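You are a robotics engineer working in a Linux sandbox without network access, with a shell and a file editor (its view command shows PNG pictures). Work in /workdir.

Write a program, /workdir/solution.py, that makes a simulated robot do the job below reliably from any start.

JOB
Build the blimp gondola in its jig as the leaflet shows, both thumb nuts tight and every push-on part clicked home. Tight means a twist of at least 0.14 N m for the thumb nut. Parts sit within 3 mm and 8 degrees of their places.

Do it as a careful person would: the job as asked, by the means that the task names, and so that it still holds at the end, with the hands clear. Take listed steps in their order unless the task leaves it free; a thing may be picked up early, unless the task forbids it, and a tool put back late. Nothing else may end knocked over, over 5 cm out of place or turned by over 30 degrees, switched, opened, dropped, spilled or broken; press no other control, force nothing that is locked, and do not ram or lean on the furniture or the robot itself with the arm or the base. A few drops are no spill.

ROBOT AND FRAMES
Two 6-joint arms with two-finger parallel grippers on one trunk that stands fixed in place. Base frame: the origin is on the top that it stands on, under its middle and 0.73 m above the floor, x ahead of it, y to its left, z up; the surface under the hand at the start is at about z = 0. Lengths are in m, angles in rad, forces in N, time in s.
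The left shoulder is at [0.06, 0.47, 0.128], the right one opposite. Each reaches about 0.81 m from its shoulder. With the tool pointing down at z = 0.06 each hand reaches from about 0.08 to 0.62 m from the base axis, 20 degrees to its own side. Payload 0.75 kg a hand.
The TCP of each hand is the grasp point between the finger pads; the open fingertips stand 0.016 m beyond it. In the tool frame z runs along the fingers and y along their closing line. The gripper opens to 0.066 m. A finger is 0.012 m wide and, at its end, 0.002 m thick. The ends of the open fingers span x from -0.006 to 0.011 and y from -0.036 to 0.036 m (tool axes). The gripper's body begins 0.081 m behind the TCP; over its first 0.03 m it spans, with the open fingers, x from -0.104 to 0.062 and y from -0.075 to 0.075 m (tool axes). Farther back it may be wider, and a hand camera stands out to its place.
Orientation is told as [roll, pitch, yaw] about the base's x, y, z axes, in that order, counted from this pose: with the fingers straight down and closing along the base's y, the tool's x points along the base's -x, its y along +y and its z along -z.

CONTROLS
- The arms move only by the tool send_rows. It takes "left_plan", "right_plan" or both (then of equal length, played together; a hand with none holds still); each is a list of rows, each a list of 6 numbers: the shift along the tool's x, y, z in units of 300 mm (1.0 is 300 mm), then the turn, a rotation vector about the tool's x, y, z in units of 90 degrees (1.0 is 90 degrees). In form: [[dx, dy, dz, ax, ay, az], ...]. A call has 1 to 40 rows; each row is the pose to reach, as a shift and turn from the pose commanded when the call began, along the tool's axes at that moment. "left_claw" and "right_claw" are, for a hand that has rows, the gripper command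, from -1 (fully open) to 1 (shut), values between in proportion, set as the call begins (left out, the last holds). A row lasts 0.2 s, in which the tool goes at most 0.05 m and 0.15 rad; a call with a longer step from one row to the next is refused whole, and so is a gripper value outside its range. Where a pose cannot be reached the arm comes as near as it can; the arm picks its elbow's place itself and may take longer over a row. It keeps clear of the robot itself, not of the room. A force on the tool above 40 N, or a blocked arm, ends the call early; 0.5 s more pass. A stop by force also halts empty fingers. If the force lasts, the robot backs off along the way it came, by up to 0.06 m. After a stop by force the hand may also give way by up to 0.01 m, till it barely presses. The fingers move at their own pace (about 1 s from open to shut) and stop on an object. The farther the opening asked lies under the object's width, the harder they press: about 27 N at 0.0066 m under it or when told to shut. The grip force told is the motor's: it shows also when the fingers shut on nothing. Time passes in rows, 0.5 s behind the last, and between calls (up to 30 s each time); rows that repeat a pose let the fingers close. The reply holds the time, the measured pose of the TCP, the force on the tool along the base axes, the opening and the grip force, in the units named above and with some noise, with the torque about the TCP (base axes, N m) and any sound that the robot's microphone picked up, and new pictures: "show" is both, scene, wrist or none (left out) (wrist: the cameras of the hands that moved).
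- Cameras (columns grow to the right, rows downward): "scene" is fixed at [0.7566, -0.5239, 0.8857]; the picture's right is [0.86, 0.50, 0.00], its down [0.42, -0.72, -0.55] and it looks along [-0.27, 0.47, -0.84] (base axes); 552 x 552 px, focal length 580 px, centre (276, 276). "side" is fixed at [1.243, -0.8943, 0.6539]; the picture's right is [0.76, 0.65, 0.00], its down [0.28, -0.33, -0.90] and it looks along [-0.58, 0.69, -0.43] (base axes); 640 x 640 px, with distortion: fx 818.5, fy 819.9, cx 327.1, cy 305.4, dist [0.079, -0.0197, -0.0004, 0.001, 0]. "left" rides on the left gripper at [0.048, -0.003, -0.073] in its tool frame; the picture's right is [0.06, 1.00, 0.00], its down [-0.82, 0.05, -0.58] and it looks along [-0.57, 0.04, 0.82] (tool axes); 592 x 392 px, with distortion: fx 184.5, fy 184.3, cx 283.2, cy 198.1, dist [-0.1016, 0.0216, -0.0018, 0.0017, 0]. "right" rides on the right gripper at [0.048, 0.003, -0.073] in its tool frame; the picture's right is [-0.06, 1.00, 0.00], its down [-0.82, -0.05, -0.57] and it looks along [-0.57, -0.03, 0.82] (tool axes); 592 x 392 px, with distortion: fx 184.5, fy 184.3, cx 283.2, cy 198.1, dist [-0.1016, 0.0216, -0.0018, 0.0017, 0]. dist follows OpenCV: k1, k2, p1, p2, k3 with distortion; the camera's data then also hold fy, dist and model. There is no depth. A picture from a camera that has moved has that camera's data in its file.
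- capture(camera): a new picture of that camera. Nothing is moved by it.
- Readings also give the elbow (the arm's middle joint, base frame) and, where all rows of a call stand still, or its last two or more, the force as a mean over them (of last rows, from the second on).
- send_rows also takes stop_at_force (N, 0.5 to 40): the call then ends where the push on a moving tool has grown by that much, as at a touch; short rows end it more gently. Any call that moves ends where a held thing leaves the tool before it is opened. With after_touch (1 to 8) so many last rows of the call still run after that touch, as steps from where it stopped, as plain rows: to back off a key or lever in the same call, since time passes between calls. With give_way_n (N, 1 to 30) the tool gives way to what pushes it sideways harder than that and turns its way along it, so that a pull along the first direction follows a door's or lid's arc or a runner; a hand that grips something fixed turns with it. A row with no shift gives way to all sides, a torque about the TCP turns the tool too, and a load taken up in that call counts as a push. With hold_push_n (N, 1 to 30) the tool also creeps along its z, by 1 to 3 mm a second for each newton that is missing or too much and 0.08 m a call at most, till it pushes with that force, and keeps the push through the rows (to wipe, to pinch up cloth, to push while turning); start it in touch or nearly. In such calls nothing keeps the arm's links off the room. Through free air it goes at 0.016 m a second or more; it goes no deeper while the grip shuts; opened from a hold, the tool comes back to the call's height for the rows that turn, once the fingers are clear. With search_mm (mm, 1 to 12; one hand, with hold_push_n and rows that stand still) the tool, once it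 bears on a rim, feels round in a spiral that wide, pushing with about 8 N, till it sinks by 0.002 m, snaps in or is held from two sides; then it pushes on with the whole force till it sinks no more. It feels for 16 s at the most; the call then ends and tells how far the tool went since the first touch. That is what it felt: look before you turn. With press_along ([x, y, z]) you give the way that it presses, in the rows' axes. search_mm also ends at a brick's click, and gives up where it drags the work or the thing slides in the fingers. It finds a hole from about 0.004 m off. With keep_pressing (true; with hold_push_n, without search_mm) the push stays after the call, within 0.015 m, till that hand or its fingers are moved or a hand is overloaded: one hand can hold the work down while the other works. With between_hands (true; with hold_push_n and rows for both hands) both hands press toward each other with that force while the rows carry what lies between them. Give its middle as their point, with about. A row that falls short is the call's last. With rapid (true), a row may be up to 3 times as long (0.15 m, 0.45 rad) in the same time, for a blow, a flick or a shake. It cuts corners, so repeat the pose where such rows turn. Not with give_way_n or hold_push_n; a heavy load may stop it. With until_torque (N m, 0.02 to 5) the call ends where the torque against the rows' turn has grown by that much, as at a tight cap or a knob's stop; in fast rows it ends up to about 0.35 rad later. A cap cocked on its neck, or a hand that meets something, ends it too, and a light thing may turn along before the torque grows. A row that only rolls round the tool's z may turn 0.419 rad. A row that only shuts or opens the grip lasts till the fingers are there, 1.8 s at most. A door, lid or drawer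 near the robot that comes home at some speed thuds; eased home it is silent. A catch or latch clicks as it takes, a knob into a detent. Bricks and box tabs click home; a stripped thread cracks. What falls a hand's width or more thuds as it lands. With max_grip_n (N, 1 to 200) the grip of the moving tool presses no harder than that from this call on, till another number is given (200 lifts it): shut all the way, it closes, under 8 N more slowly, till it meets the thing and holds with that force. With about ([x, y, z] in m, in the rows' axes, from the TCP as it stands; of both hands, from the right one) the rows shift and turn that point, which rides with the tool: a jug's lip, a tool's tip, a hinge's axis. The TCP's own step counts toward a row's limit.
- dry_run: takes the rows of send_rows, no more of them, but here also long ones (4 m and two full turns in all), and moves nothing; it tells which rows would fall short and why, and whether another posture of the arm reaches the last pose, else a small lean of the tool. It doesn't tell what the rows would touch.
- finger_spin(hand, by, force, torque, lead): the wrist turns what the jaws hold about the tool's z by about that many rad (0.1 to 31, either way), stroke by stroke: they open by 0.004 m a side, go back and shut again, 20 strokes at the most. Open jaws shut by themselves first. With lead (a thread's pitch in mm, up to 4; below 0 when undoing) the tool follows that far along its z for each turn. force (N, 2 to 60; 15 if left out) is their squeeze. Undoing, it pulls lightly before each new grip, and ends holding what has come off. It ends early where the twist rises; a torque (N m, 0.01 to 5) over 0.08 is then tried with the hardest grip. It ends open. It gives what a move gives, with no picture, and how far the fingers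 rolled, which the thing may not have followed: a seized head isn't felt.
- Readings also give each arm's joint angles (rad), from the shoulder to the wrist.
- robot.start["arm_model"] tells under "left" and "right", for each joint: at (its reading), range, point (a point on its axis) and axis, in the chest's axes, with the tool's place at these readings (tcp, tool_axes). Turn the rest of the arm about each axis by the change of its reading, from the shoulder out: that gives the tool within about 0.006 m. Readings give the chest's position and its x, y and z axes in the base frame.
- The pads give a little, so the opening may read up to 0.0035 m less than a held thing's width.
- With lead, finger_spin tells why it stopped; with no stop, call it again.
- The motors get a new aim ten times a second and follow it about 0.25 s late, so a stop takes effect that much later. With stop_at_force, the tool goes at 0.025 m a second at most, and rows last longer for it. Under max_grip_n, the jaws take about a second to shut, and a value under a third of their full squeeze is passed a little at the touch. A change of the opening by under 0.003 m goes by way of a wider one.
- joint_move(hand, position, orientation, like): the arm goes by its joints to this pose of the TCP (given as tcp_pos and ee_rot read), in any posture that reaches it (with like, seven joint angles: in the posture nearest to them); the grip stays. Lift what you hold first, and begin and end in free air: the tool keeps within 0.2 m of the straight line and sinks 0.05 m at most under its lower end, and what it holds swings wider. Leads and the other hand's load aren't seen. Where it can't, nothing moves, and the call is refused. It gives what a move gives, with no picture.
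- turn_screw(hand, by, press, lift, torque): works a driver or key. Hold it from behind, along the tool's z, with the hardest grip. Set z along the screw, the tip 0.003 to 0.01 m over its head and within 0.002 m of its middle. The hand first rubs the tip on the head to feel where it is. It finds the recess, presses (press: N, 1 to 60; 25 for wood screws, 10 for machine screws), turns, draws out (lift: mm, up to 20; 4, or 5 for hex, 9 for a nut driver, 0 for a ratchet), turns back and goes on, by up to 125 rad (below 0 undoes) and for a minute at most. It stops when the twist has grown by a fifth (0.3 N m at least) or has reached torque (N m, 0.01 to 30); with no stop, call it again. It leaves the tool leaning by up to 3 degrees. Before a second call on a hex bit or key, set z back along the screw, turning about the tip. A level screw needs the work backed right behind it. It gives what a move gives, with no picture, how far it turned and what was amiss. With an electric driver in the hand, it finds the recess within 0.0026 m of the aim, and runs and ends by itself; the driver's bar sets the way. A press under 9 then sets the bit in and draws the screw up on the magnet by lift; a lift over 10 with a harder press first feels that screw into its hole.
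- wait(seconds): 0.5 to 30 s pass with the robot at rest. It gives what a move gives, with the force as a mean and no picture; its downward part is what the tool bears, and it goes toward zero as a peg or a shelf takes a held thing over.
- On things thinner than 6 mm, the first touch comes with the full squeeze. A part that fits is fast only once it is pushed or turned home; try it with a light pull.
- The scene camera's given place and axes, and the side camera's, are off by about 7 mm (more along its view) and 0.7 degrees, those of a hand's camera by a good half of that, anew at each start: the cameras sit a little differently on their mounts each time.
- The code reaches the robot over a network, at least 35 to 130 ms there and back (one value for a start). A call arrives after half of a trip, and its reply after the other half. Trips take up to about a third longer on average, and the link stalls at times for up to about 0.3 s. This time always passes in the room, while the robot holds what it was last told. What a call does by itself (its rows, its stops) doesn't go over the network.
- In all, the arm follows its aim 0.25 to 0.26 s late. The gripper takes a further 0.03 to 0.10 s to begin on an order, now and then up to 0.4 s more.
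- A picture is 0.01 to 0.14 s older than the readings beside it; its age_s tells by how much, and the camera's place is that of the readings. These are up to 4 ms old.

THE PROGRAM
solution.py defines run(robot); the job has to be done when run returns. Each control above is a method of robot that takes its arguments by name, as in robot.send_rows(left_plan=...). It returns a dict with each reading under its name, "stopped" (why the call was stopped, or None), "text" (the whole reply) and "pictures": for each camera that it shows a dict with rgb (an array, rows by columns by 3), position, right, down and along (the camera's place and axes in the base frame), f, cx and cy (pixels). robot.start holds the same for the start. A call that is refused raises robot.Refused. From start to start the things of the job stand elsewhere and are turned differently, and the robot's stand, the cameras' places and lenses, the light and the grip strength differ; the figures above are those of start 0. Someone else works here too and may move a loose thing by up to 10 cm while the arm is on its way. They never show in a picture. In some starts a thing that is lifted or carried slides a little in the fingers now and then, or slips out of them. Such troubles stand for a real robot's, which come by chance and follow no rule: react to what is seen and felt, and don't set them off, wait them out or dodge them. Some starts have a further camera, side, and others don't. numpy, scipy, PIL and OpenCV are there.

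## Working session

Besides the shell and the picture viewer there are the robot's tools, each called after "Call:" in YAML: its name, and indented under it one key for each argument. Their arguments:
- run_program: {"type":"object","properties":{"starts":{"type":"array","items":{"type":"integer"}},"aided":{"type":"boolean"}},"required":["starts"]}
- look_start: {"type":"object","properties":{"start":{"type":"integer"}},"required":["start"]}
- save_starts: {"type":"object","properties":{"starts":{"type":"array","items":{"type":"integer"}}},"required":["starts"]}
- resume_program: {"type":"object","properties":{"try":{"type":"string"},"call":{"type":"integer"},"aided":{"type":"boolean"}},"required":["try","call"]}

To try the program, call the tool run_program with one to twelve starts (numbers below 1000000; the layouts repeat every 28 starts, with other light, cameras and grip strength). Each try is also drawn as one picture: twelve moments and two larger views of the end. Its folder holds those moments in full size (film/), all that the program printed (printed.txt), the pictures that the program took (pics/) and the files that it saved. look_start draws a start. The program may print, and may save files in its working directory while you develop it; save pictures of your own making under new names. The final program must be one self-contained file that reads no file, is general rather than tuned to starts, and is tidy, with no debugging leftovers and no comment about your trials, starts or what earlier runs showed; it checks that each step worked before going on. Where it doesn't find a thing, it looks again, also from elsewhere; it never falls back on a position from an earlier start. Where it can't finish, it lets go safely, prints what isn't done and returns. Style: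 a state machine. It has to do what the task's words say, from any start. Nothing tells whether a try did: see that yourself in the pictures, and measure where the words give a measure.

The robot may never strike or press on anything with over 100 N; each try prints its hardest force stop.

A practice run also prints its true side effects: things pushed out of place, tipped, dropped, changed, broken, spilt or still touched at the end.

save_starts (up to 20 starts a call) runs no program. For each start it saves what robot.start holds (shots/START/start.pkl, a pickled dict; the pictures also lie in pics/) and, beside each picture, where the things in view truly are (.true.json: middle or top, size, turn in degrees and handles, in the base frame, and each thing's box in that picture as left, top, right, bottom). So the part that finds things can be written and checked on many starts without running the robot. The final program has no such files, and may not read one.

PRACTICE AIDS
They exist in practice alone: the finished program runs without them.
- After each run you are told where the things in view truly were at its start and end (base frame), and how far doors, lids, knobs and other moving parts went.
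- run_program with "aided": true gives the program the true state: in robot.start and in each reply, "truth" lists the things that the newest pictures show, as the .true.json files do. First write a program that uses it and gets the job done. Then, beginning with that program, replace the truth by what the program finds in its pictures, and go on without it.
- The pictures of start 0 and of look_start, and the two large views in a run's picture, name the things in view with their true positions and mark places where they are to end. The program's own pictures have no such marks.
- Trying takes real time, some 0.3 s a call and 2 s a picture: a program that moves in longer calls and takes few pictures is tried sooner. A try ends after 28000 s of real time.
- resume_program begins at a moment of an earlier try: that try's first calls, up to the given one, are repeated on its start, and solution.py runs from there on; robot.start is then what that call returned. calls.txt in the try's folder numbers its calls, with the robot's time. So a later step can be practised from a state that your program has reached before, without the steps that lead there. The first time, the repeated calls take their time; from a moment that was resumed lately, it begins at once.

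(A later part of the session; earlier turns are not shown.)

```bash
cd /workdir/src; cat f_finding.py k_stock.py
```

```text
CONTRASTS = TINTS - TINTS[0]
TURNS = {"slug": 0, "spacer": 0, "nut": 0, "duct": 0, "red pod": 0, "green pod": 0, "battery": np.pi, "gyro": np.pi,
         "radio": np.pi, "black propeller": np.pi, "orange propeller": np.pi}
RANDOM = np.random.default_rng(0)


def period(kind):
    """The turn after which a thing looks the same again; 0 for a round one."""
    return TURNS.get(kind, 2 * np.pi)


def on_grid(view, camera, height, cell):
    """A grid over the table at a height: its places, their pixels, and which are in the picture."""
    places = np.dstack(np.meshgrid(np.arange(0.18, 0.8, cell), np.arange(-0.62, 0.66, cell), height))
    pixels = view.project(camera, places)
    sight = places - camera[:3, 3]
    far = np.linalg.norm(sight, axis=2)
    return places, pixels, view.inside(pixels, 2) & (sight @ camera[:3, 2] > 0.45 * far) & (far < view.focal[0] / 380)


def off_mat(view, camera):
    """How each pixel's tint differs from that of the mat round about it."""
    if view.off_mat is None:
        tints = view.tints(0.5)
        _, pixels, seen = on_grid(view, camera, 0.0, 0.01)
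        hues = sample(tints, pixels)[seen][:, 1:]
        hue = TINTS[0, 1:]
        for spread in (0.15, 0.1, 0.08):
            hue = np.average(hues, 0, np.exp(-((hues - hue) ** 2).sum(1) / spread ** 2) + 1e-9)
        weight = np.exp(-((tints[..., 1:] - hue) ** 2).sum(2, keepdims=True) / 0.1 ** 2).astype(np.float32) + 1e-9
        weighted = np.dstack([tints * weight, weight])
        local = cv2.GaussianBlur(weighted, (0, 0), 7) + 0.02 * weighted.mean((0, 1))
        view.off_mat = tints - local[..., :3] / local[..., 3:]
    return view.off_mat


def foreign(differences):
    """Near 1 for pixels that are not mat, near 0 for the mat and its shadows."""
    size = (differences ** 2) @ np.float32([0.15, 1, 1])
    return size ** 2 / (size ** 2 + 0.2 ** 4)


def covered(view, camera, bodies):
    """The pixels that the bodies take up."""
    mask = np.zeros(view.rgb.shape[:2], np.uint8)
    for shape, pose in bodies:
        for solid in shape.solids:
            corners = apply(pose, solid.corners)
            if ((corners - camera[:3, 3]) @ camera[:3, 2] > 0.01).all():
                cv2.fillConvexPoly(mask, cv2.convexHull(np.round(view.project(camera, corners)).astype(np.int32)), 1)
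    return mask


def grown(mask, radius):
    size = 2 * int(radius) + 1
    return cv2.dilate(mask, cv2.getStructuringElement(cv2.MORPH_ELLIPSE, (size, size)))


def plan_view(shape, yaw, cell):
    """The contrast to the mat that a thing shows from above, its footprint, and a band of mat round it."""
    fine, blur = cell / 2, 0.3 * np.median(shape.points[:, 2]) + 0.004
    half = int((np.linalg.norm(shape.points[:, :2], axis=1).max() + blur) / cell) + 4
    colours = np.zeros((4 * half + 2,) * 2, np.uint8)
    for solid in sorted(shape.solids, key=lambda solid: solid.corners[:, 2].max()):
        corners = np.round((solid.corners @ rot_z(yaw).T)[:, :2] / fine + 2 * half + 0.5).astype(np.int32)
        cv2.fillConvexPoly(colours, cv2.convexHull(corners), PALETTE.index(solid.colour))
    footprint = np.float32(colours > 0)
    band = grown(footprint, blur / fine + 6) - grown(footprint, blur / fine)
    return [cv2.resize(image, None, fx=0.5, fy=0.5, interpolation=cv2.INTER_AREA)
            for image in (CONTRASTS[colours], footprint, band)]


def candidates(view, camera, kind, known, count):
    """Places on the table that look like a thing, leaving out the pixels that are known."""
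    shape = SHAPES[kind]
    cell = 0.003 if shape.radius < 0.05 else 0.006
    places, pixels, seen = on_grid(view, camera, 0.7 * np.median(shape.points[:, 2]) + 0.002, cell)
    if not seen.any():
        return []
    x, y, width, height = cv2.boundingRect(seen.astype(np.uint8))
    places, pixels, seen = (grid[y:y + height, x:x + width] for grid in (places, pixels, seen))
    image = sample(off_mat(view, camera) * (1 - known[..., None]), pixels) * seen[..., None]
    power, other = (image ** 2).sum(2), foreign(image)
    yaws = np.arange(0, max(period(kind), 1e-3), min(np.pi / 4, 3 * cell / shape.radius))
    scores = []
    for yaw in yaws:
        contrast, footprint, band = plan_view(shape, yaw, cell)
        product = sum(cv2.filter2D(image[..., k], -1, contrast[..., k]) for k in range(3))
        alike = 2 * product / (cv2.filter2D(power, -1, footprint) + (contrast ** 2).sum())
        apart = cv2.filter2D(other, -1, footprint / footprint.sum() - 1.5 * band / band.sum())
        scores.append(0.3 * alike + 0.8 * apart if kind == "duct" else alike + 0.3 * apart)
    best, which = np.max(scores, 0), np.argmax(scores, 0)
    peaks = (best == grown(best, 5)) & (best > max(0.3, 0.5 * best.max())) & seen
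    order = np.argsort(-best[peaks])[:count]
    return [flat(x, y, yaws[k]) for (x, y, _), k in zip(places[peaks][order], which[peaks][order])]


def best_twist(view, edges, rows, points, camera, pivot, covariance, tries):
    """The twist about the pivot, drawn from the covariance, that lays some edge points best on the picture."""
    pixels, slopes = view.slopes(camera, points)
    flow = np.concatenate([np.cross((points - pivot)[:, :, None], slopes, axis=1), slopes], 1)
    mean, spread, score = np.zeros(6), covariance, 0.0
    for share in (1.0, 0.5, 0.3, 0.2):
        wobble = np.sqrt(np.einsum("nik,ij,njk->", flow, spread, flow) / len(rows))
        twists = RANDOM.multivariate_normal(mean, spread, int(tries * share), check_valid="ignore")
        twists[0] = mean
        blur = 0.6 if wobble < 3 else 1.2 if wobble < 6 else 2.5 if wobble < 12 else 4.0
        scores = agreement(view, edges, pixels + np.tensordot(twists, flow, (1, 1)), blur, rows).mean(1)
        elite = twists[np.argsort(-scores)[:10]]
        mean, spread, score = elite[0], 0.7 * np.cov(elite.T) + 0.05 * spread, scores.max()
    return mean, score


def flat_doubt(shift, yaw):
    """Covariance of a thing that stands on a level surface."""
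    return np.diag([1e-4, 1e-4, yaw, shift, shift, 2e-5]) ** 2


def colour_fit(view, camera, body, others):
    """How well the pixels where a body should show have its colours."""
    spots = np.argwhere(covered(view, camera, [body]))[:, ::-1]
    spots = spots[::max(1, len(spots) // 300)]
    if not len(spots):
        return 0.0
    _, _, colour, owner = cast([body] + others, camera[:3, 3], view.rays(camera, spots))
    fits = likeness(off_mat(view, camera)[spots[:, 1], spots[:, 0]], CONTRASTS[colour])[owner == 0]
    return fits.mean() if len(fits) else 0.0


def crowding(view, camera, body, known):
    """The share of the pixels just outside a body that are neither mat nor known."""
    mask = covered(view, camera, [body])
    band = (grown(mask, 5) > grown(mask, 2)) & (known == 0)
    return foreign(off_mat(view, camera)[band]).mean() if band.any() else 0.0


def in_line(camera, shape, pose, bodies):
    """The bodies that may show before or behind a thing."""
    sight = unit(pose[:3, 3] - camera[:3, 3])
    return [(other, place) for other, place in bodies
            if np.linalg.norm(np.cross(apply(place, other.centre) - camera[:3, 3], sight)) < other.radius + 2 * shape.radius]


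def match(view, camera, kind, pose, others, known, shift=0.005):
    """The pose near a guess at which a standing thing fits the picture best, and how well (0 to 1)."""
    shape = SHAPES[kind]
    others = in_line(camera, shape, pose, others)

    def refined(guess, scale):
        edges = Edges(view, camera, [(shape, guess)] + others, [0], spacing=3 if shape.radius < 0.05 else 6)
        rows = np.flatnonzero(edges.clear)
        if len(rows) < 6:
            return 0.0, guess
        doubt = flat_doubt(shift * scale, scale * min(0.25, shift / shape.radius) * (period(kind) > 0))
        twist, score = best_twist(view, edges, rows, edges.places([guess])[rows], camera, guess[:3, 3], doubt, 200)
        return score, nudged(guess, twist * [0, 0, 1, 1, 1, 0])

    def rated(score, guess):
        return (score + colour_fit(view, camera, (shape, guess), others)) / 2, guess

    first, pose = refined(pose, 1.0)
    if first < 0.15:
        return 0.0, pose
    step = np.pi if shape.radius > 0.05 else np.pi / 4
    turned = [refined(pose @ flat(0, 0, yaw), 0.7) for yaw in np.arange(step, period(kind) - 0.1, step)]
    likely = sorted([(first, pose)] + turned, key=lambda pair: -pair[0])[:3]
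    score, pose = max((rated(*refined(guess, 0.3)) for _, guess in likely), key=lambda pair: pair[0])
    return score - 0.6 * crowding(view, camera, (shape, pose), known), pose


def discover(view, camera, kinds, bodies):
    """Finds things of these kinds among the known bodies: a list of score, kind and pose."""
    found, kinds, bodies = [], list(kinds), list(bodies)
    for smallest, least in ((0.07, 0.45), (0.0, 0.62), (0.0, 0.4)):
        known = grown(covered(view, camera, bodies), 1)
        offers = [(*match(view, camera, kind, pose, bodies, known), kind)
                  for kind in sorted(set(kinds)) if SHAPES[kind].radius > smallest
                  for pose in candidates(view, camera, kind, known, kinds.count(kind) + 3)]
        for score, pose, kind in sorted(offers, key=lambda offer: -offer[0]):
            mask = covered(view, camera, [(SHAPES[kind], pose)]) > 0
            if score > least and kind in kinds and known[mask].mean() < 0.5:
                found.append((score, kind, pose))
                kinds.remove(kind)
                bodies.append((SHAPES[kind], pose))
                known[mask] = 1
    return found


def find_leaflet(view, camera):
    """The pose of the leaflet's lower edge: paper behind it, mat before it and beyond its ends."""
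    along = np.linspace(-0.205, 0.205, 21)
    paper = [(-0.485 * z, y, z) for z in (0.008, 0.04) for y in np.r_[along, 3 * [-0.205, 0.205]]]
    mat = [(x, y, 0) for x in (0.008, 0.02) for y in along] + [(0, s * y, 0) for s in SIDES for y in np.linspace(0.22, 0.25, 6)]
    points, signs = np.array(paper + mat), np.r_[np.ones(len(paper)), -np.ones(len(mat))]
    other = cv2.GaussianBlur(foreign(off_mat(view, camera)), (0, 0), 1.5) - 0.5
    places = RANDOM.uniform([0.15, -0.3, -0.7], [0.5, 0.35, 0.7], (20000, 3))
    for spread in (1.0, 0.5, 0.25, 0.1, 0.0):
        c, s = np.cos(places[:, 2:]), np.sin(places[:, 2:])
        pixels = view.project(camera, np.dstack([places[:, :1] + c * points[:, 0] - s * points[:, 1],
                                                 places[:, 1:2] + s * points[:, 0] + c * points[:, 1],
                                                 0 * c + points[:, 2]]))
        scores = (sample(other, pixels) * view.inside(pixels) * signs).mean(1)
        places = places[np.argsort(-scores)[:20]].repeat(50, 0) + RANDOM.normal(0, [0.006, 0.03, 0.04], (1000, 3)) * spread
    return 2 * scores.max(), flat(*places[0])
Shot = collections.namedtuple("Shot", "source picture reading")
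GRID_CELL = 0.004
LOOKALIKES = ("spacer", "black propeller")


def sights(world, shots):
    """For each shot the world at that time, the view, and the camera's pose as it is known now."""
    for shot in shots:
        earlier, view = world.at(shot.reading), View(shot.picture)
        yield earlier, shot.source, view, earlier.camera(shot.source, view)


def ratings(world, shots, things):
    """How well each of these things fits the pictures that show it best; None where none shows it."""
    votes = [[] for _ in things]
    for earlier, source, view, camera in sights(world, shots):
        known = grown(covered(view, camera, earlier.bodies(source)), 1)
        for thing, tally in zip(things, votes):
            middle = apply(thing.pose, thing.shape.centre)
            scale = view.focal[0] / np.linalg.norm(middle - camera[:3, 3])
            if scale > 380 and view.inside(view.project(camera, middle), 8):
                body, others = (thing.shape, thing.pose), in_line(camera, thing.shape, thing.pose, earlier.bodies(source, thing))
                edges = Edges(view, camera, [body] + others, [0], spacing=3)
                rows = np.flatnonzero(edges.clear)
                if len(rows) >= 8:
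                    shifts = np.array(list(itertools.product((-1, 0, 1), repeat=2)))[:, None]
                    outline = agreement(view, edges, edges.pixels[rows] + shifts, 0.6, rows).mean(1).max()
                    score = (outline + colour_fit(view, camera, body, others)) / 2 - 0.6 * crowding(view, camera, body, known)
                    tally.append((len(rows), score))
    best = [np.array(sorted(tally, reverse=True)[:4]) for tally in votes]
    return [np.average(tally[:, 1], weights=tally[:, 0]) if len(tally) else None for tally in best]


def missing(world, kit):
    return list((collections.Counter(kit) - collections.Counter(thing.kind for thing in world.things)).elements())


def assign(world, kit, offers, scores, least):
    """Gives each missing kind one of the places offered, so that all together fit best."""
    kinds, places = missing(world, kit), []
    table = np.zeros((len(kinds), len(offers)))
    chosen = {}
    for offer, score in sorted(zip(offers, scores), key=lambda pair: -(pair[1] or 0)):
        spot = offer.pose[:2, 3]
        if (score or 0) > least and all(thing.shape.gap((inverse(thing.pose) @ offer.pose)[:3, 3]) > 0.003 for thing in world.things):
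            near = [k for k, place in enumerate(places) if np.linalg.norm(place - spot) < 0.018]
            places += [] if near else [spot]
            column = near[0] if near else len(places) - 1
            for row in np.flatnonzero([kind == offer.kind for kind in kinds]):
                table[row, column] = table[row, column] or score
                chosen.setdefault((row, column), offer)
    for cell in zip(*linear_sum_assignment(table ** 2, maximize=True)):
        if cell in chosen:
            thing = chosen[cell]
            world.put(thing, thing.pose, flat_doubt(0.002, 0.05 * (period(thing.kind) > 0)))


def take_stock(world, shots, kit, suspects=(), least=0.3):
    """Looks in the pictures for what is missing from the kit, and for better places for doubtful things."""
    doubtful = [thing for thing, rating in zip(suspects, ratings(world, shots, suspects))
                if (rating or 0) < 0.62 or thing.kind in LOOKALIKES]
    for thing in doubtful:
        world.forget(thing)
    for large in (True, False):
        kinds = [kind for kind in missing(world, kit) if (SHAPES[kind].radius > 0.04) == large]
        offers = [thing for thing in doubtful if thing.kind in kinds]
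        for earlier, source, view, camera in sights(world, shots if kinds else ()):
            bodies = earlier.bodies(source)
            known = grown(covered(view, camera, bodies), 1)
            for kind in sorted(set(kinds)):
                for guess in candidates(view, camera, kind, known, kinds.count(kind) + 2):
                    if sum(np.linalg.norm(offer.pose[:2, 3] - guess[:2, 3]) < 0.012 for offer in offers if offer.kind == kind) < 4:
                        score, pose = match(view, camera, kind, guess, bodies, known)
                        offers += [Thing(kind, pose)] if score > 0.35 else []
        if offers:
            assign(world, kit, offers, ratings(world, shots, offers), least)


def chart(world, shots):
    """Maps of the mat, and of the likely height of whatever else takes up the table."""
    bare = blocked = False
    for earlier, source, view, camera in sights(world, shots):
        places, pixels, seen = on_grid(view, camera, 0.0, GRID_CELL)
        hidden = sample(grown(covered(view, camera, earlier.bodies(source)), 3), pixels) > 0
        other = sample(foreign(off_mat(view, camera)), pixels)
        bare, blocked = bare | (seen & ~hidden & (other < 0.3)), blocked | (seen & ~hidden & (other > 0.6))
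    for thing in world.things:
        bare |= thing.shape.gap(apply(inverse(thing.pose), places)) < 0.01
    bare |= (cv2.morphologyEx(np.uint8(bare), cv2.MORPH_CLOSE, np.ones((7, 7))) > 0) & ~blocked
    clutter = cv2.morphologyEx(np.uint8(blocked & ~bare), cv2.MORPH_OPEN, np.ones((3, 3)))
    heights = np.minimum(cv2.distanceTransform(clutter, cv2.DIST_L2, 3) * 3 * GRID_CELL, 0.06) / MM
    x, y = (places[0, 0, :2] - MAP_ORIGIN) / MM
    return [cv2.warpAffine(grid, np.array([[GRID_CELL / MM, 0, x], [0, GRID_CELL / MM, y]]), MAP_SIZE[::-1]).astype(kind)
            for grid, kind in ((np.uint8(bare), bool), (heights, np.int16))]
```

```bash
cd /workdir/dev; cat harness.py tail.py mk.py build.py lk.py; echo ------; cat vt.py vr.py; echo -----; cat vt2.py vr2.py; df -h /workdir | tail -1; du -sh ../runs/* | tail -30
```

```text
"""dev only: logs calls and looks"""
import pickle,time,copyreg,sys,os,io,resource,traceback,numpy as np,cv2
np.set_printoptions(precision=2,suppress=True,linewidth=200)
G={};N=[0];T=[0.]
def note(*a):
    with open('log.txt','a') as f: print(f'[{N[0]} {T[0]:.0f}s]',*a,file=f)
class P(pickle.Pickler):
    def persistent_id(s,o):
        if type(o).__name__=='Shape': return ('shape',next(k for k,v in G['SHAPES'].items() if v is o))
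        if type(o).__name__=='Rob': return ('robot',)
        if isinstance(o,type) and G.get(o.__name__) is o and o.__name__!='Rotation': return ('cls',o.__name__)
        if isinstance(o,np.ndarray) and o.ndim==3 and o.dtype==np.uint8 and o.shape[2]==3: return ('png',cv2.imencode('.png',o)[1].tobytes())
        if isinstance(o,np.ndarray) and o.size>5e5:
            import zlib;return ('z',zlib.compress(o.tobytes(),1),str(o.dtype),o.shape)
class U(pickle.Unpickler):
    robot=None
    def persistent_load(s,p):
        if p[0]=='shape': return G['SHAPES'][p[1]]
        if p[0]=='robot': return s.robot
        if p[0]=='cls': return G[p[1]]
        if p[0]=='z':
            import zlib;return np.frombuffer(zlib.decompress(p[1]),p[2]).reshape(p[3]).copy()
        return cv2.imdecode(np.frombuffer(p[1],np.uint8),1)
def dump(o,fn):
    os.makedirs(os.path.dirname(fn) or '.',exist_ok=True)
    with open(fn,'wb') as f: P(f).dump(o)
def load(fn,robot=None):
    u=U(open(fn,'rb'));u.robot=robot;return u.load()
STD=('time_s','chest','left_','right_','left j','right j')
class Rob:
    def __init__(s,r): s.r=r;s.start=r.start;s.Refused=r.Refused
    def __getattr__(s,k):
        f=getattr(s.r,k)
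        def g(**a):
            r=f(**a);N[0]+=1;T[0]=r.get('time_s',T[0])
            h=a.get('hand') or ('left' if 'left_plan' in a else 'right' if 'right_plan' in a else None)
            ex=[l for l in r['text'].split('\n') if l.strip() and not l.startswith(STD) and 'picture' not in l[:30]]
            o={x:(len(v) if x.endswith('plan') else round(v,3) if isinstance(v,float) else v) for x,v in a.items() if x not in('position','orientation','like','press_along','hand')}
            note('   ',k,' '.join(f'{x}={v}' for x,v in o.items()),*([np.array(r[h+'_tcp_pos'])*1e3,'F',r.get(h+'_mean force',r[h+'_wrist_force']),'w',round(r[h+'_grip_width']*1e3,1),r[h+'_grasp_force']] if h else []),*(['STOP',r['stopped']] if r.get('stopped') else []),*ex)
            return r
        return g
def wrap(g,main=None):
    G.update(g);W=g['World'];ob=W.observe
    def observe(s,source,view,suspects=()):
        rd=s.reading;s.reading={k:v for k,v in rd.items() if k!='pictures'}
        pic=dict(rgb=view.rgb.astype(np.uint8),f=view.focal[0],fy=view.focal[1],cx=view.middle[0]+.5,cy=view.middle[1]+.5,dist=view.dist,right=view.told[:3,0],down=view.told[:3,1],along=view.told[:3,2],position=view.told[:3,3])
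        dump((s,source,pic),f'looks/{N[0]:04d}_{source}.pkl');s.reading=rd
        c0=s.camera(source,view);sc=ob(s,source,view,suspects);c=s.camera(source,view);j=g['twist_between'](c0,c)
        near=sorted(sc,key=lambda t:np.linalg.norm(s.where(t)[:3,3]-c[:3,3]))
        note('  look',source,'jump %.2fdeg %.1fmm'%(np.degrees(np.linalg.norm(j[:3])),np.linalg.norm(j[3:])*1e3),' '.join(f'{t.kind[:7]}:{sc[t]:.2f}' for t in near[:9]))
        return sc
    W.observe=observe;run=main or g['run']
    def wrapped(robot):
        try: run(Rob(robot))
        except Exception: note(traceback.format_exc());print(traceback.format_exc()[-1500:])
        print('calls',N[0],'t',T[0],'cpu',round(time.process_time()),'MB',round(resource.getrusage(0).ru_maxrss/1e3))
    return wrapped
import os,re
trace=note
START=int(re.search(r'start(\d+)',os.getcwd()).group(1))
def main(robot):
    until=UNTIL
    if robot.start['time_s']>0:
        n,call,until=RESUME[START]
        job,name=harness.load('/workdir/runs/%03d_start%d/ck/%04d.pkl'%(n,START,call),robot);harness.N[0]=call
        fresh=Job(robot)
        for k,v in vars(fresh).items(): vars(job).setdefault(k,v)
        for h in HANDS:
            for k,v in vars(fresh.arms[h]).items(): vars(job.arms[h]).setdefault(k,v)
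        state=getattr(job,name);job.world.note(robot.start)
        job.steps=STEPS[len(STEPS)-len(job.steps):]
    else: job=Job(robot);state=job.survey
    if 'SETUP' in globals(): state=SETUP(job) or state
    while state is not None:
        harness.dump((job,state.__name__),'ck/%04d.pkl'%harness.N[0]) if not os.path.exists('ck/%04d.pkl'%harness.N[0]) else None
        if state.__name__=='choose' and job.steps and job.steps[0].name==until: break
        note('>',state.__name__);state=job.advance(state) if hasattr(job,'advance') else state()
# mk.py [start:try:call[:until]]... [until=NAME] [extra.py]
import sys,build
build.make();a=sys.argv[1:]
ex=open(a.pop()).read() if a and a[-1].endswith('.py') else ''
until=next((x[6:] for x in a if x.startswith('until=')),None)
res={int(p[0]):(int(p[1]),int(p[2]),p[3] if len(p)>3 else until) for p in (x.split(':') for x in a if ':' in x)}
open('/workdir/solution.py','w').write(build.text()+"\n\nimport sys;sys.path.insert(0,'/workdir/dev')\nimport harness\nfrom harness import note\n"+f"UNTIL={until!r};RESUME={res!r}\n"+open('/workdir/dev/tail.py').read()+ex+"\nrun=harness.wrap(globals(),main)\n")
import glob,sys
HEAD=open('/workdir/src/_head.py').read()
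def raw(): return HEAD+''.join('\n\n'+open(f).read() for f in sorted(glob.glob('/workdir/src/[a-z]_*.py')))
def text(): return raw()+'\n\ndef trace(*words): pass\n'
def final(): return ''.join(l for l in raw().splitlines(True) if not l.strip().startswith('trace(') and not l.rstrip().endswith('# dev'))
def make(): open('/workdir/dev/core.py','w').write(text())
if __name__=='__main__':
    make()
    if sys.argv[1:]==['final']: open('/workdir/solution.py','w').write(final())
from sv import *
import core,harness,glob,sys,json
harness.G.update(vars(core))
def looks(run): return sorted(glob.glob(glob.glob(f'/workdir/runs/{run}*')[0]+'/looks/*.pkl')) if not run[-1].isdigit() or True else None
def R(n,s): return f'/workdir/runs/{n:03d}_start{s}'
def look(n,s,call,obs=True):
    W,src,pic=harness.load(glob.glob(R(n,s)+f'/looks/{call:04d}_*')[0]);v=View(pic);sc=W.observe(src,v) if obs else None
    return W,src,v,sc
def crop(W,src,v,at,w=50,k=4,raw=False):
    cam=W.camera(src,v);p=v.project(cam,np.asarray(at)[None])[0];b=W.bodies(src)
    return draw(v,cam,b,[] if raw else range(len(W.things)),k,(*p,w))
def th(W,kind,i=0): return [t for t in W.things if t.kind==kind][i]
def mid(W,t): return apply(W.where(t),t.shape.centre)
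def ck(n,s,call=None):
    fs=sorted(glob.glob(R(n,s)+'/ck/*.pkl'));return harness.load(fs[-1] if call is None else R(n,s)+f'/ck/{call:04d}.pkl')[0]
def why(W,space,kind,pose,spacing,top=6):
    out=[]
    for h in HANDS:
        for g in grasps_of(kind):
            for e in equivalents(spacing):
                T=pose@e@g.tool;q=W.joints_for(h,T);q2=W.joints_for(h,raised(T,HOVER))
                if within_limits(q) and within_limits(q2):
                    P,G=hand_points(g.opening);X=apply(T,P);c=np.clip(map_cells(X),0,np.array(MAP_SIZE[::-1])-1)
                    m=(X[:,2]-HEADROOM[G])/MM-space.layers[G,c[:,1],c[:,0]];i=m.argmin()
                    out.append((m[i],h,g.hold[:4],round(np.degrees(g.lean)),round(np.degrees(yaw_of(e))),P[i]*1e3 if i<len(P) else 'arm',X[i]*1e3,q))
    print(len(out),'reachable',sum(o[0]>0 for o in out),'free')
    for o in sorted(out,key=lambda o:-o[0])[:top]: print(round(o[0],1),*o[1:])
------
"""in-hand test bed: grip look + hover look, with and without a synthetic slide"""
from lk import *
import re,collections,time
rng=np.random.default_rng(1);res=[]
def files(s):
    return {int(f.split('/')[-1].split('_')[0]):f for f in glob.glob(R(24,s)+'/looks/*.pkl')}
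def load(f,mount=None):
    W,src,pic=harness.load(f);v=View(pic)
    for t in W.things: t.shape=SHAPES[t.kind]
    W.mounts={src:inverse(tool_in(W.reading,src))@v.told if mount is None else mount};return W,src,v
def run(W,src,v,t):
    class A: hand=src
    job=Job.__new__(Job);job.world,job.thing,job.arm,job.fitted=W,t,A,{}
    job.gondola=lambda:[x for x in W.things if x.hand is None and x.pose[2,3]>.004 and x.kind!='fin']
    return job.look({'pictures':{src:v.picture}})
for s in map(int,sys.argv[2:]):
    L=open(R(24,s)+'/log.txt').read();F=files(s);seen=collections.Counter()
    for c in map(int,re.findall(r'\[(\d+) \d+s\] in hand change',L)):
        c2=min([k for k in F if k>c],default=None)
        if c2 is None or (s,c2) in((37,25),(31,198)): continue
        W,src,v=load(F[c]);t=next(t for t in W.things if t.hand);seen[t.kind]+=1
        if seen[t.kind]>1: continue
        p0=t.pose;v.picture=harness.load(F[c])[2];s1=run(W,src,v,t);p1=t.pose;row=[s,c,t.kind,s1,twist_between(p0,p1)]
        for slide in (0,1):
            W2,src2,v2=load(F[c2]);t2=next((t for t in W2.things if t.hand),None)
            if t2 is None or src2!=src: break
            v2.picture=harness.load(F[c2])[2]
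            old=W2.camera(src,v2);W2.mounts=W.mounts;W2.errors[src][MOUNT]=W.errors[src][MOUNT]
            W2.errors[src][WANDER]+=0;new=W2.camera(src,v2);W2.errors[src][WANDER][3:]+=(old-new)[:3,3]
            a=rng.uniform(-1.4,1.4);t2.pose=shifted(p1,slide*.005*np.array([np.sin(a),0,np.cos(a)]))
            s2=run(W2,src,v2,t2);row+=[s2,twist_between(p1,t2.pose)]
        else: res.append(row)
pickle.dump(res,open(f'/tmp/vt_{sys.argv[1]}.pkl','wb'))
from sv import *
import sys
R=sum((pickle.load(open(f'/tmp/vt_{a}.pkl','rb')) for a in 'ab'),[])
def mm(r,i): return np.linalg.norm(r[i][3:])*1e3
def dg(r,i): return np.degrees(np.linalg.norm(r[i][:3]))
for k in sorted({r[2] for r in R}):
    S=[r for r in R if r[2]==k]
    print('%-17s'%k,len(S),'first',np.mean([r[4][3:] for r in S],0)*1e3,'max %.1f'%max(mm(r,4) for r in S),'sc %.2f/%.2f'%(np.mean([r[3] for r in S]),np.mean([r[5] for r in S])),'| second mean %.1f max %.1f %.1fdeg'%(np.mean([mm(r,6) for r in S]),max(mm(r,6) for r in S),max(dg(r,6) for r in S)),'| slid',' '.join('%.1f'%mm(r,8) for r in S))
for i,n in((4,'first'),(6,'second'),(8,'slid')): d=np.array([mm(r,i) for r in R]);print(n,'mean %.2f'%d.mean(),'>1.5: %d >2.5: %d of %d'%((d>1.5).sum(),(d>2.5).sum(),len(d)))
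-----
exec(open('vt.py').read().split('for s in map')[0])
def both(W,src,v,t,truth):
    b=W.belief();out=[]
    for loose in(0,1):
        W.believe(b)
        if loose: W.loosen([t],SLID)
        sc=W.correct(src,v);out.append((sc.get(t,0),*W.support.get(t,(0,1)),np.linalg.norm((t.pose-truth)[:3,3])*1e3))
    return out
for s in map(int,sys.argv[2:]):
    L=open(R(24,s)+'/log.txt').read();F=files(s);seen=collections.Counter()
    for c in map(int,re.findall(r'\[(\d+) \d+s\] in hand change',L)):
        c2=min([k for k in F if k>c],default=None)
        if c2 is None or (s,c2) in((37,25),(31,198)): continue
        W,src,v=load(F[c]);t=next(t for t in W.things if t.hand);seen[t.kind]+=1
        if seen[t.kind]>1: continue
        p0=t.pose;b=W.belief();res.append((s,c,t.kind,'first',both(W,src,v,t,p0)));W.believe(b);W.correct(src,v);p1=t.pose
        for slide in (0,1):
            W2,src2,v2=load(F[c2]);t2=next((t for t in W2.things if t.hand),None)
            if t2 is None or src2!=src: break
            old=W2.camera(src,v2);W2.mounts=W.mounts;W2.errors[src][MOUNT]=W.errors[src][MOUNT]
            new=W2.camera(src,v2);W2.errors[src][WANDER][3:]+=(old-new)[:3,3]
            a=rng.uniform(-1.4,1.4);t2.pose=shifted(p1,slide*.005*np.array([np.sin(a),0,np.cos(a)]))
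            res.append((s,c2,t.kind,['second','slid'][slide],both(W2,src,v2,t2,p1),a))
pickle.dump(res,open(f'/tmp/vt_{sys.argv[1]}.pkl','wb'))
from sv import *
R=sum((pickle.load(open(f'/tmp/vt_{a}.pkl','rb')) for a in 'ab'),[])
def gain(r): a,b=r[4];return (b[1]-a[1])/np.sqrt((a[2]+b[2])/2)
for k in sorted({r[2] for r in R}):
    print(k)
    for c in('first','second','slid'): print('  ',c,' '.join('%.1f(%.1f/%.1f)'%(gain(r),r[4][0][3],r[4][1][3]) for r in R if r[2]==k and r[3]==c))
for th in(.3,.45,.6,.8):
    print(th,[(c,round(np.mean(d),2),int((d>1.5).sum()),int((d>2.5).sum())) for c in('first','second','slid') for d in [np.array([r[4][int(gain(r)>th)][3] for r in R if r[3]==c])]])
/dev/vda        252G  5.9G   76G   8% /
16M	../runs/010_start5
17M	../runs/010_start7
19M	../runs/011_start0
18M	../runs/011_start5
6.6M	../runs/012_start11
5.5M	../runs/013_start11
69M	../runs/014_start0
27M	../runs/014_start5
5.3M	../runs/015_start0
5.1M	../runs/016_start0
35M	../runs/017_start0
27M	../runs/017_start5
6.7M	../runs/018_start0
256M	../runs/019_start0
234M	../runs/019_start21
182M	../runs/019_start9
25M	../runs/020_start9
11M	../runs/021_start0
72M	../runs/022_start21
5.0M	../runs/023_start0
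240M	../runs/024_start28
242M	../runs/024_start29
280M	../runs/024_start30
275M	../runs/024_start31
376M	../runs/024_start32
177M	../runs/024_start33
438M	../runs/024_start35
362M	../runs/024_start37
163M	../runs/024_start46
407M	../runs/024_start49
```

```bash
cd /workdir/dev; ls -la v/leaf*; python3 -c "
from PIL import Image
for i in range(3): print(Image.open(f'v/leaf{i}.png').size)"
```

```text
-rw-r--r-- 1 agent agent 2220076 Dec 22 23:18 v/leaf0.png
-rw-r--r-- 1 agent agent 2199098 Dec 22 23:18 v/leaf1.png
-rw-r--r-- 1 agent agent 2591425 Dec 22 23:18 v/leaf2.png
(1600, 1600)
(1600, 1600)
(1600, 1600)
```

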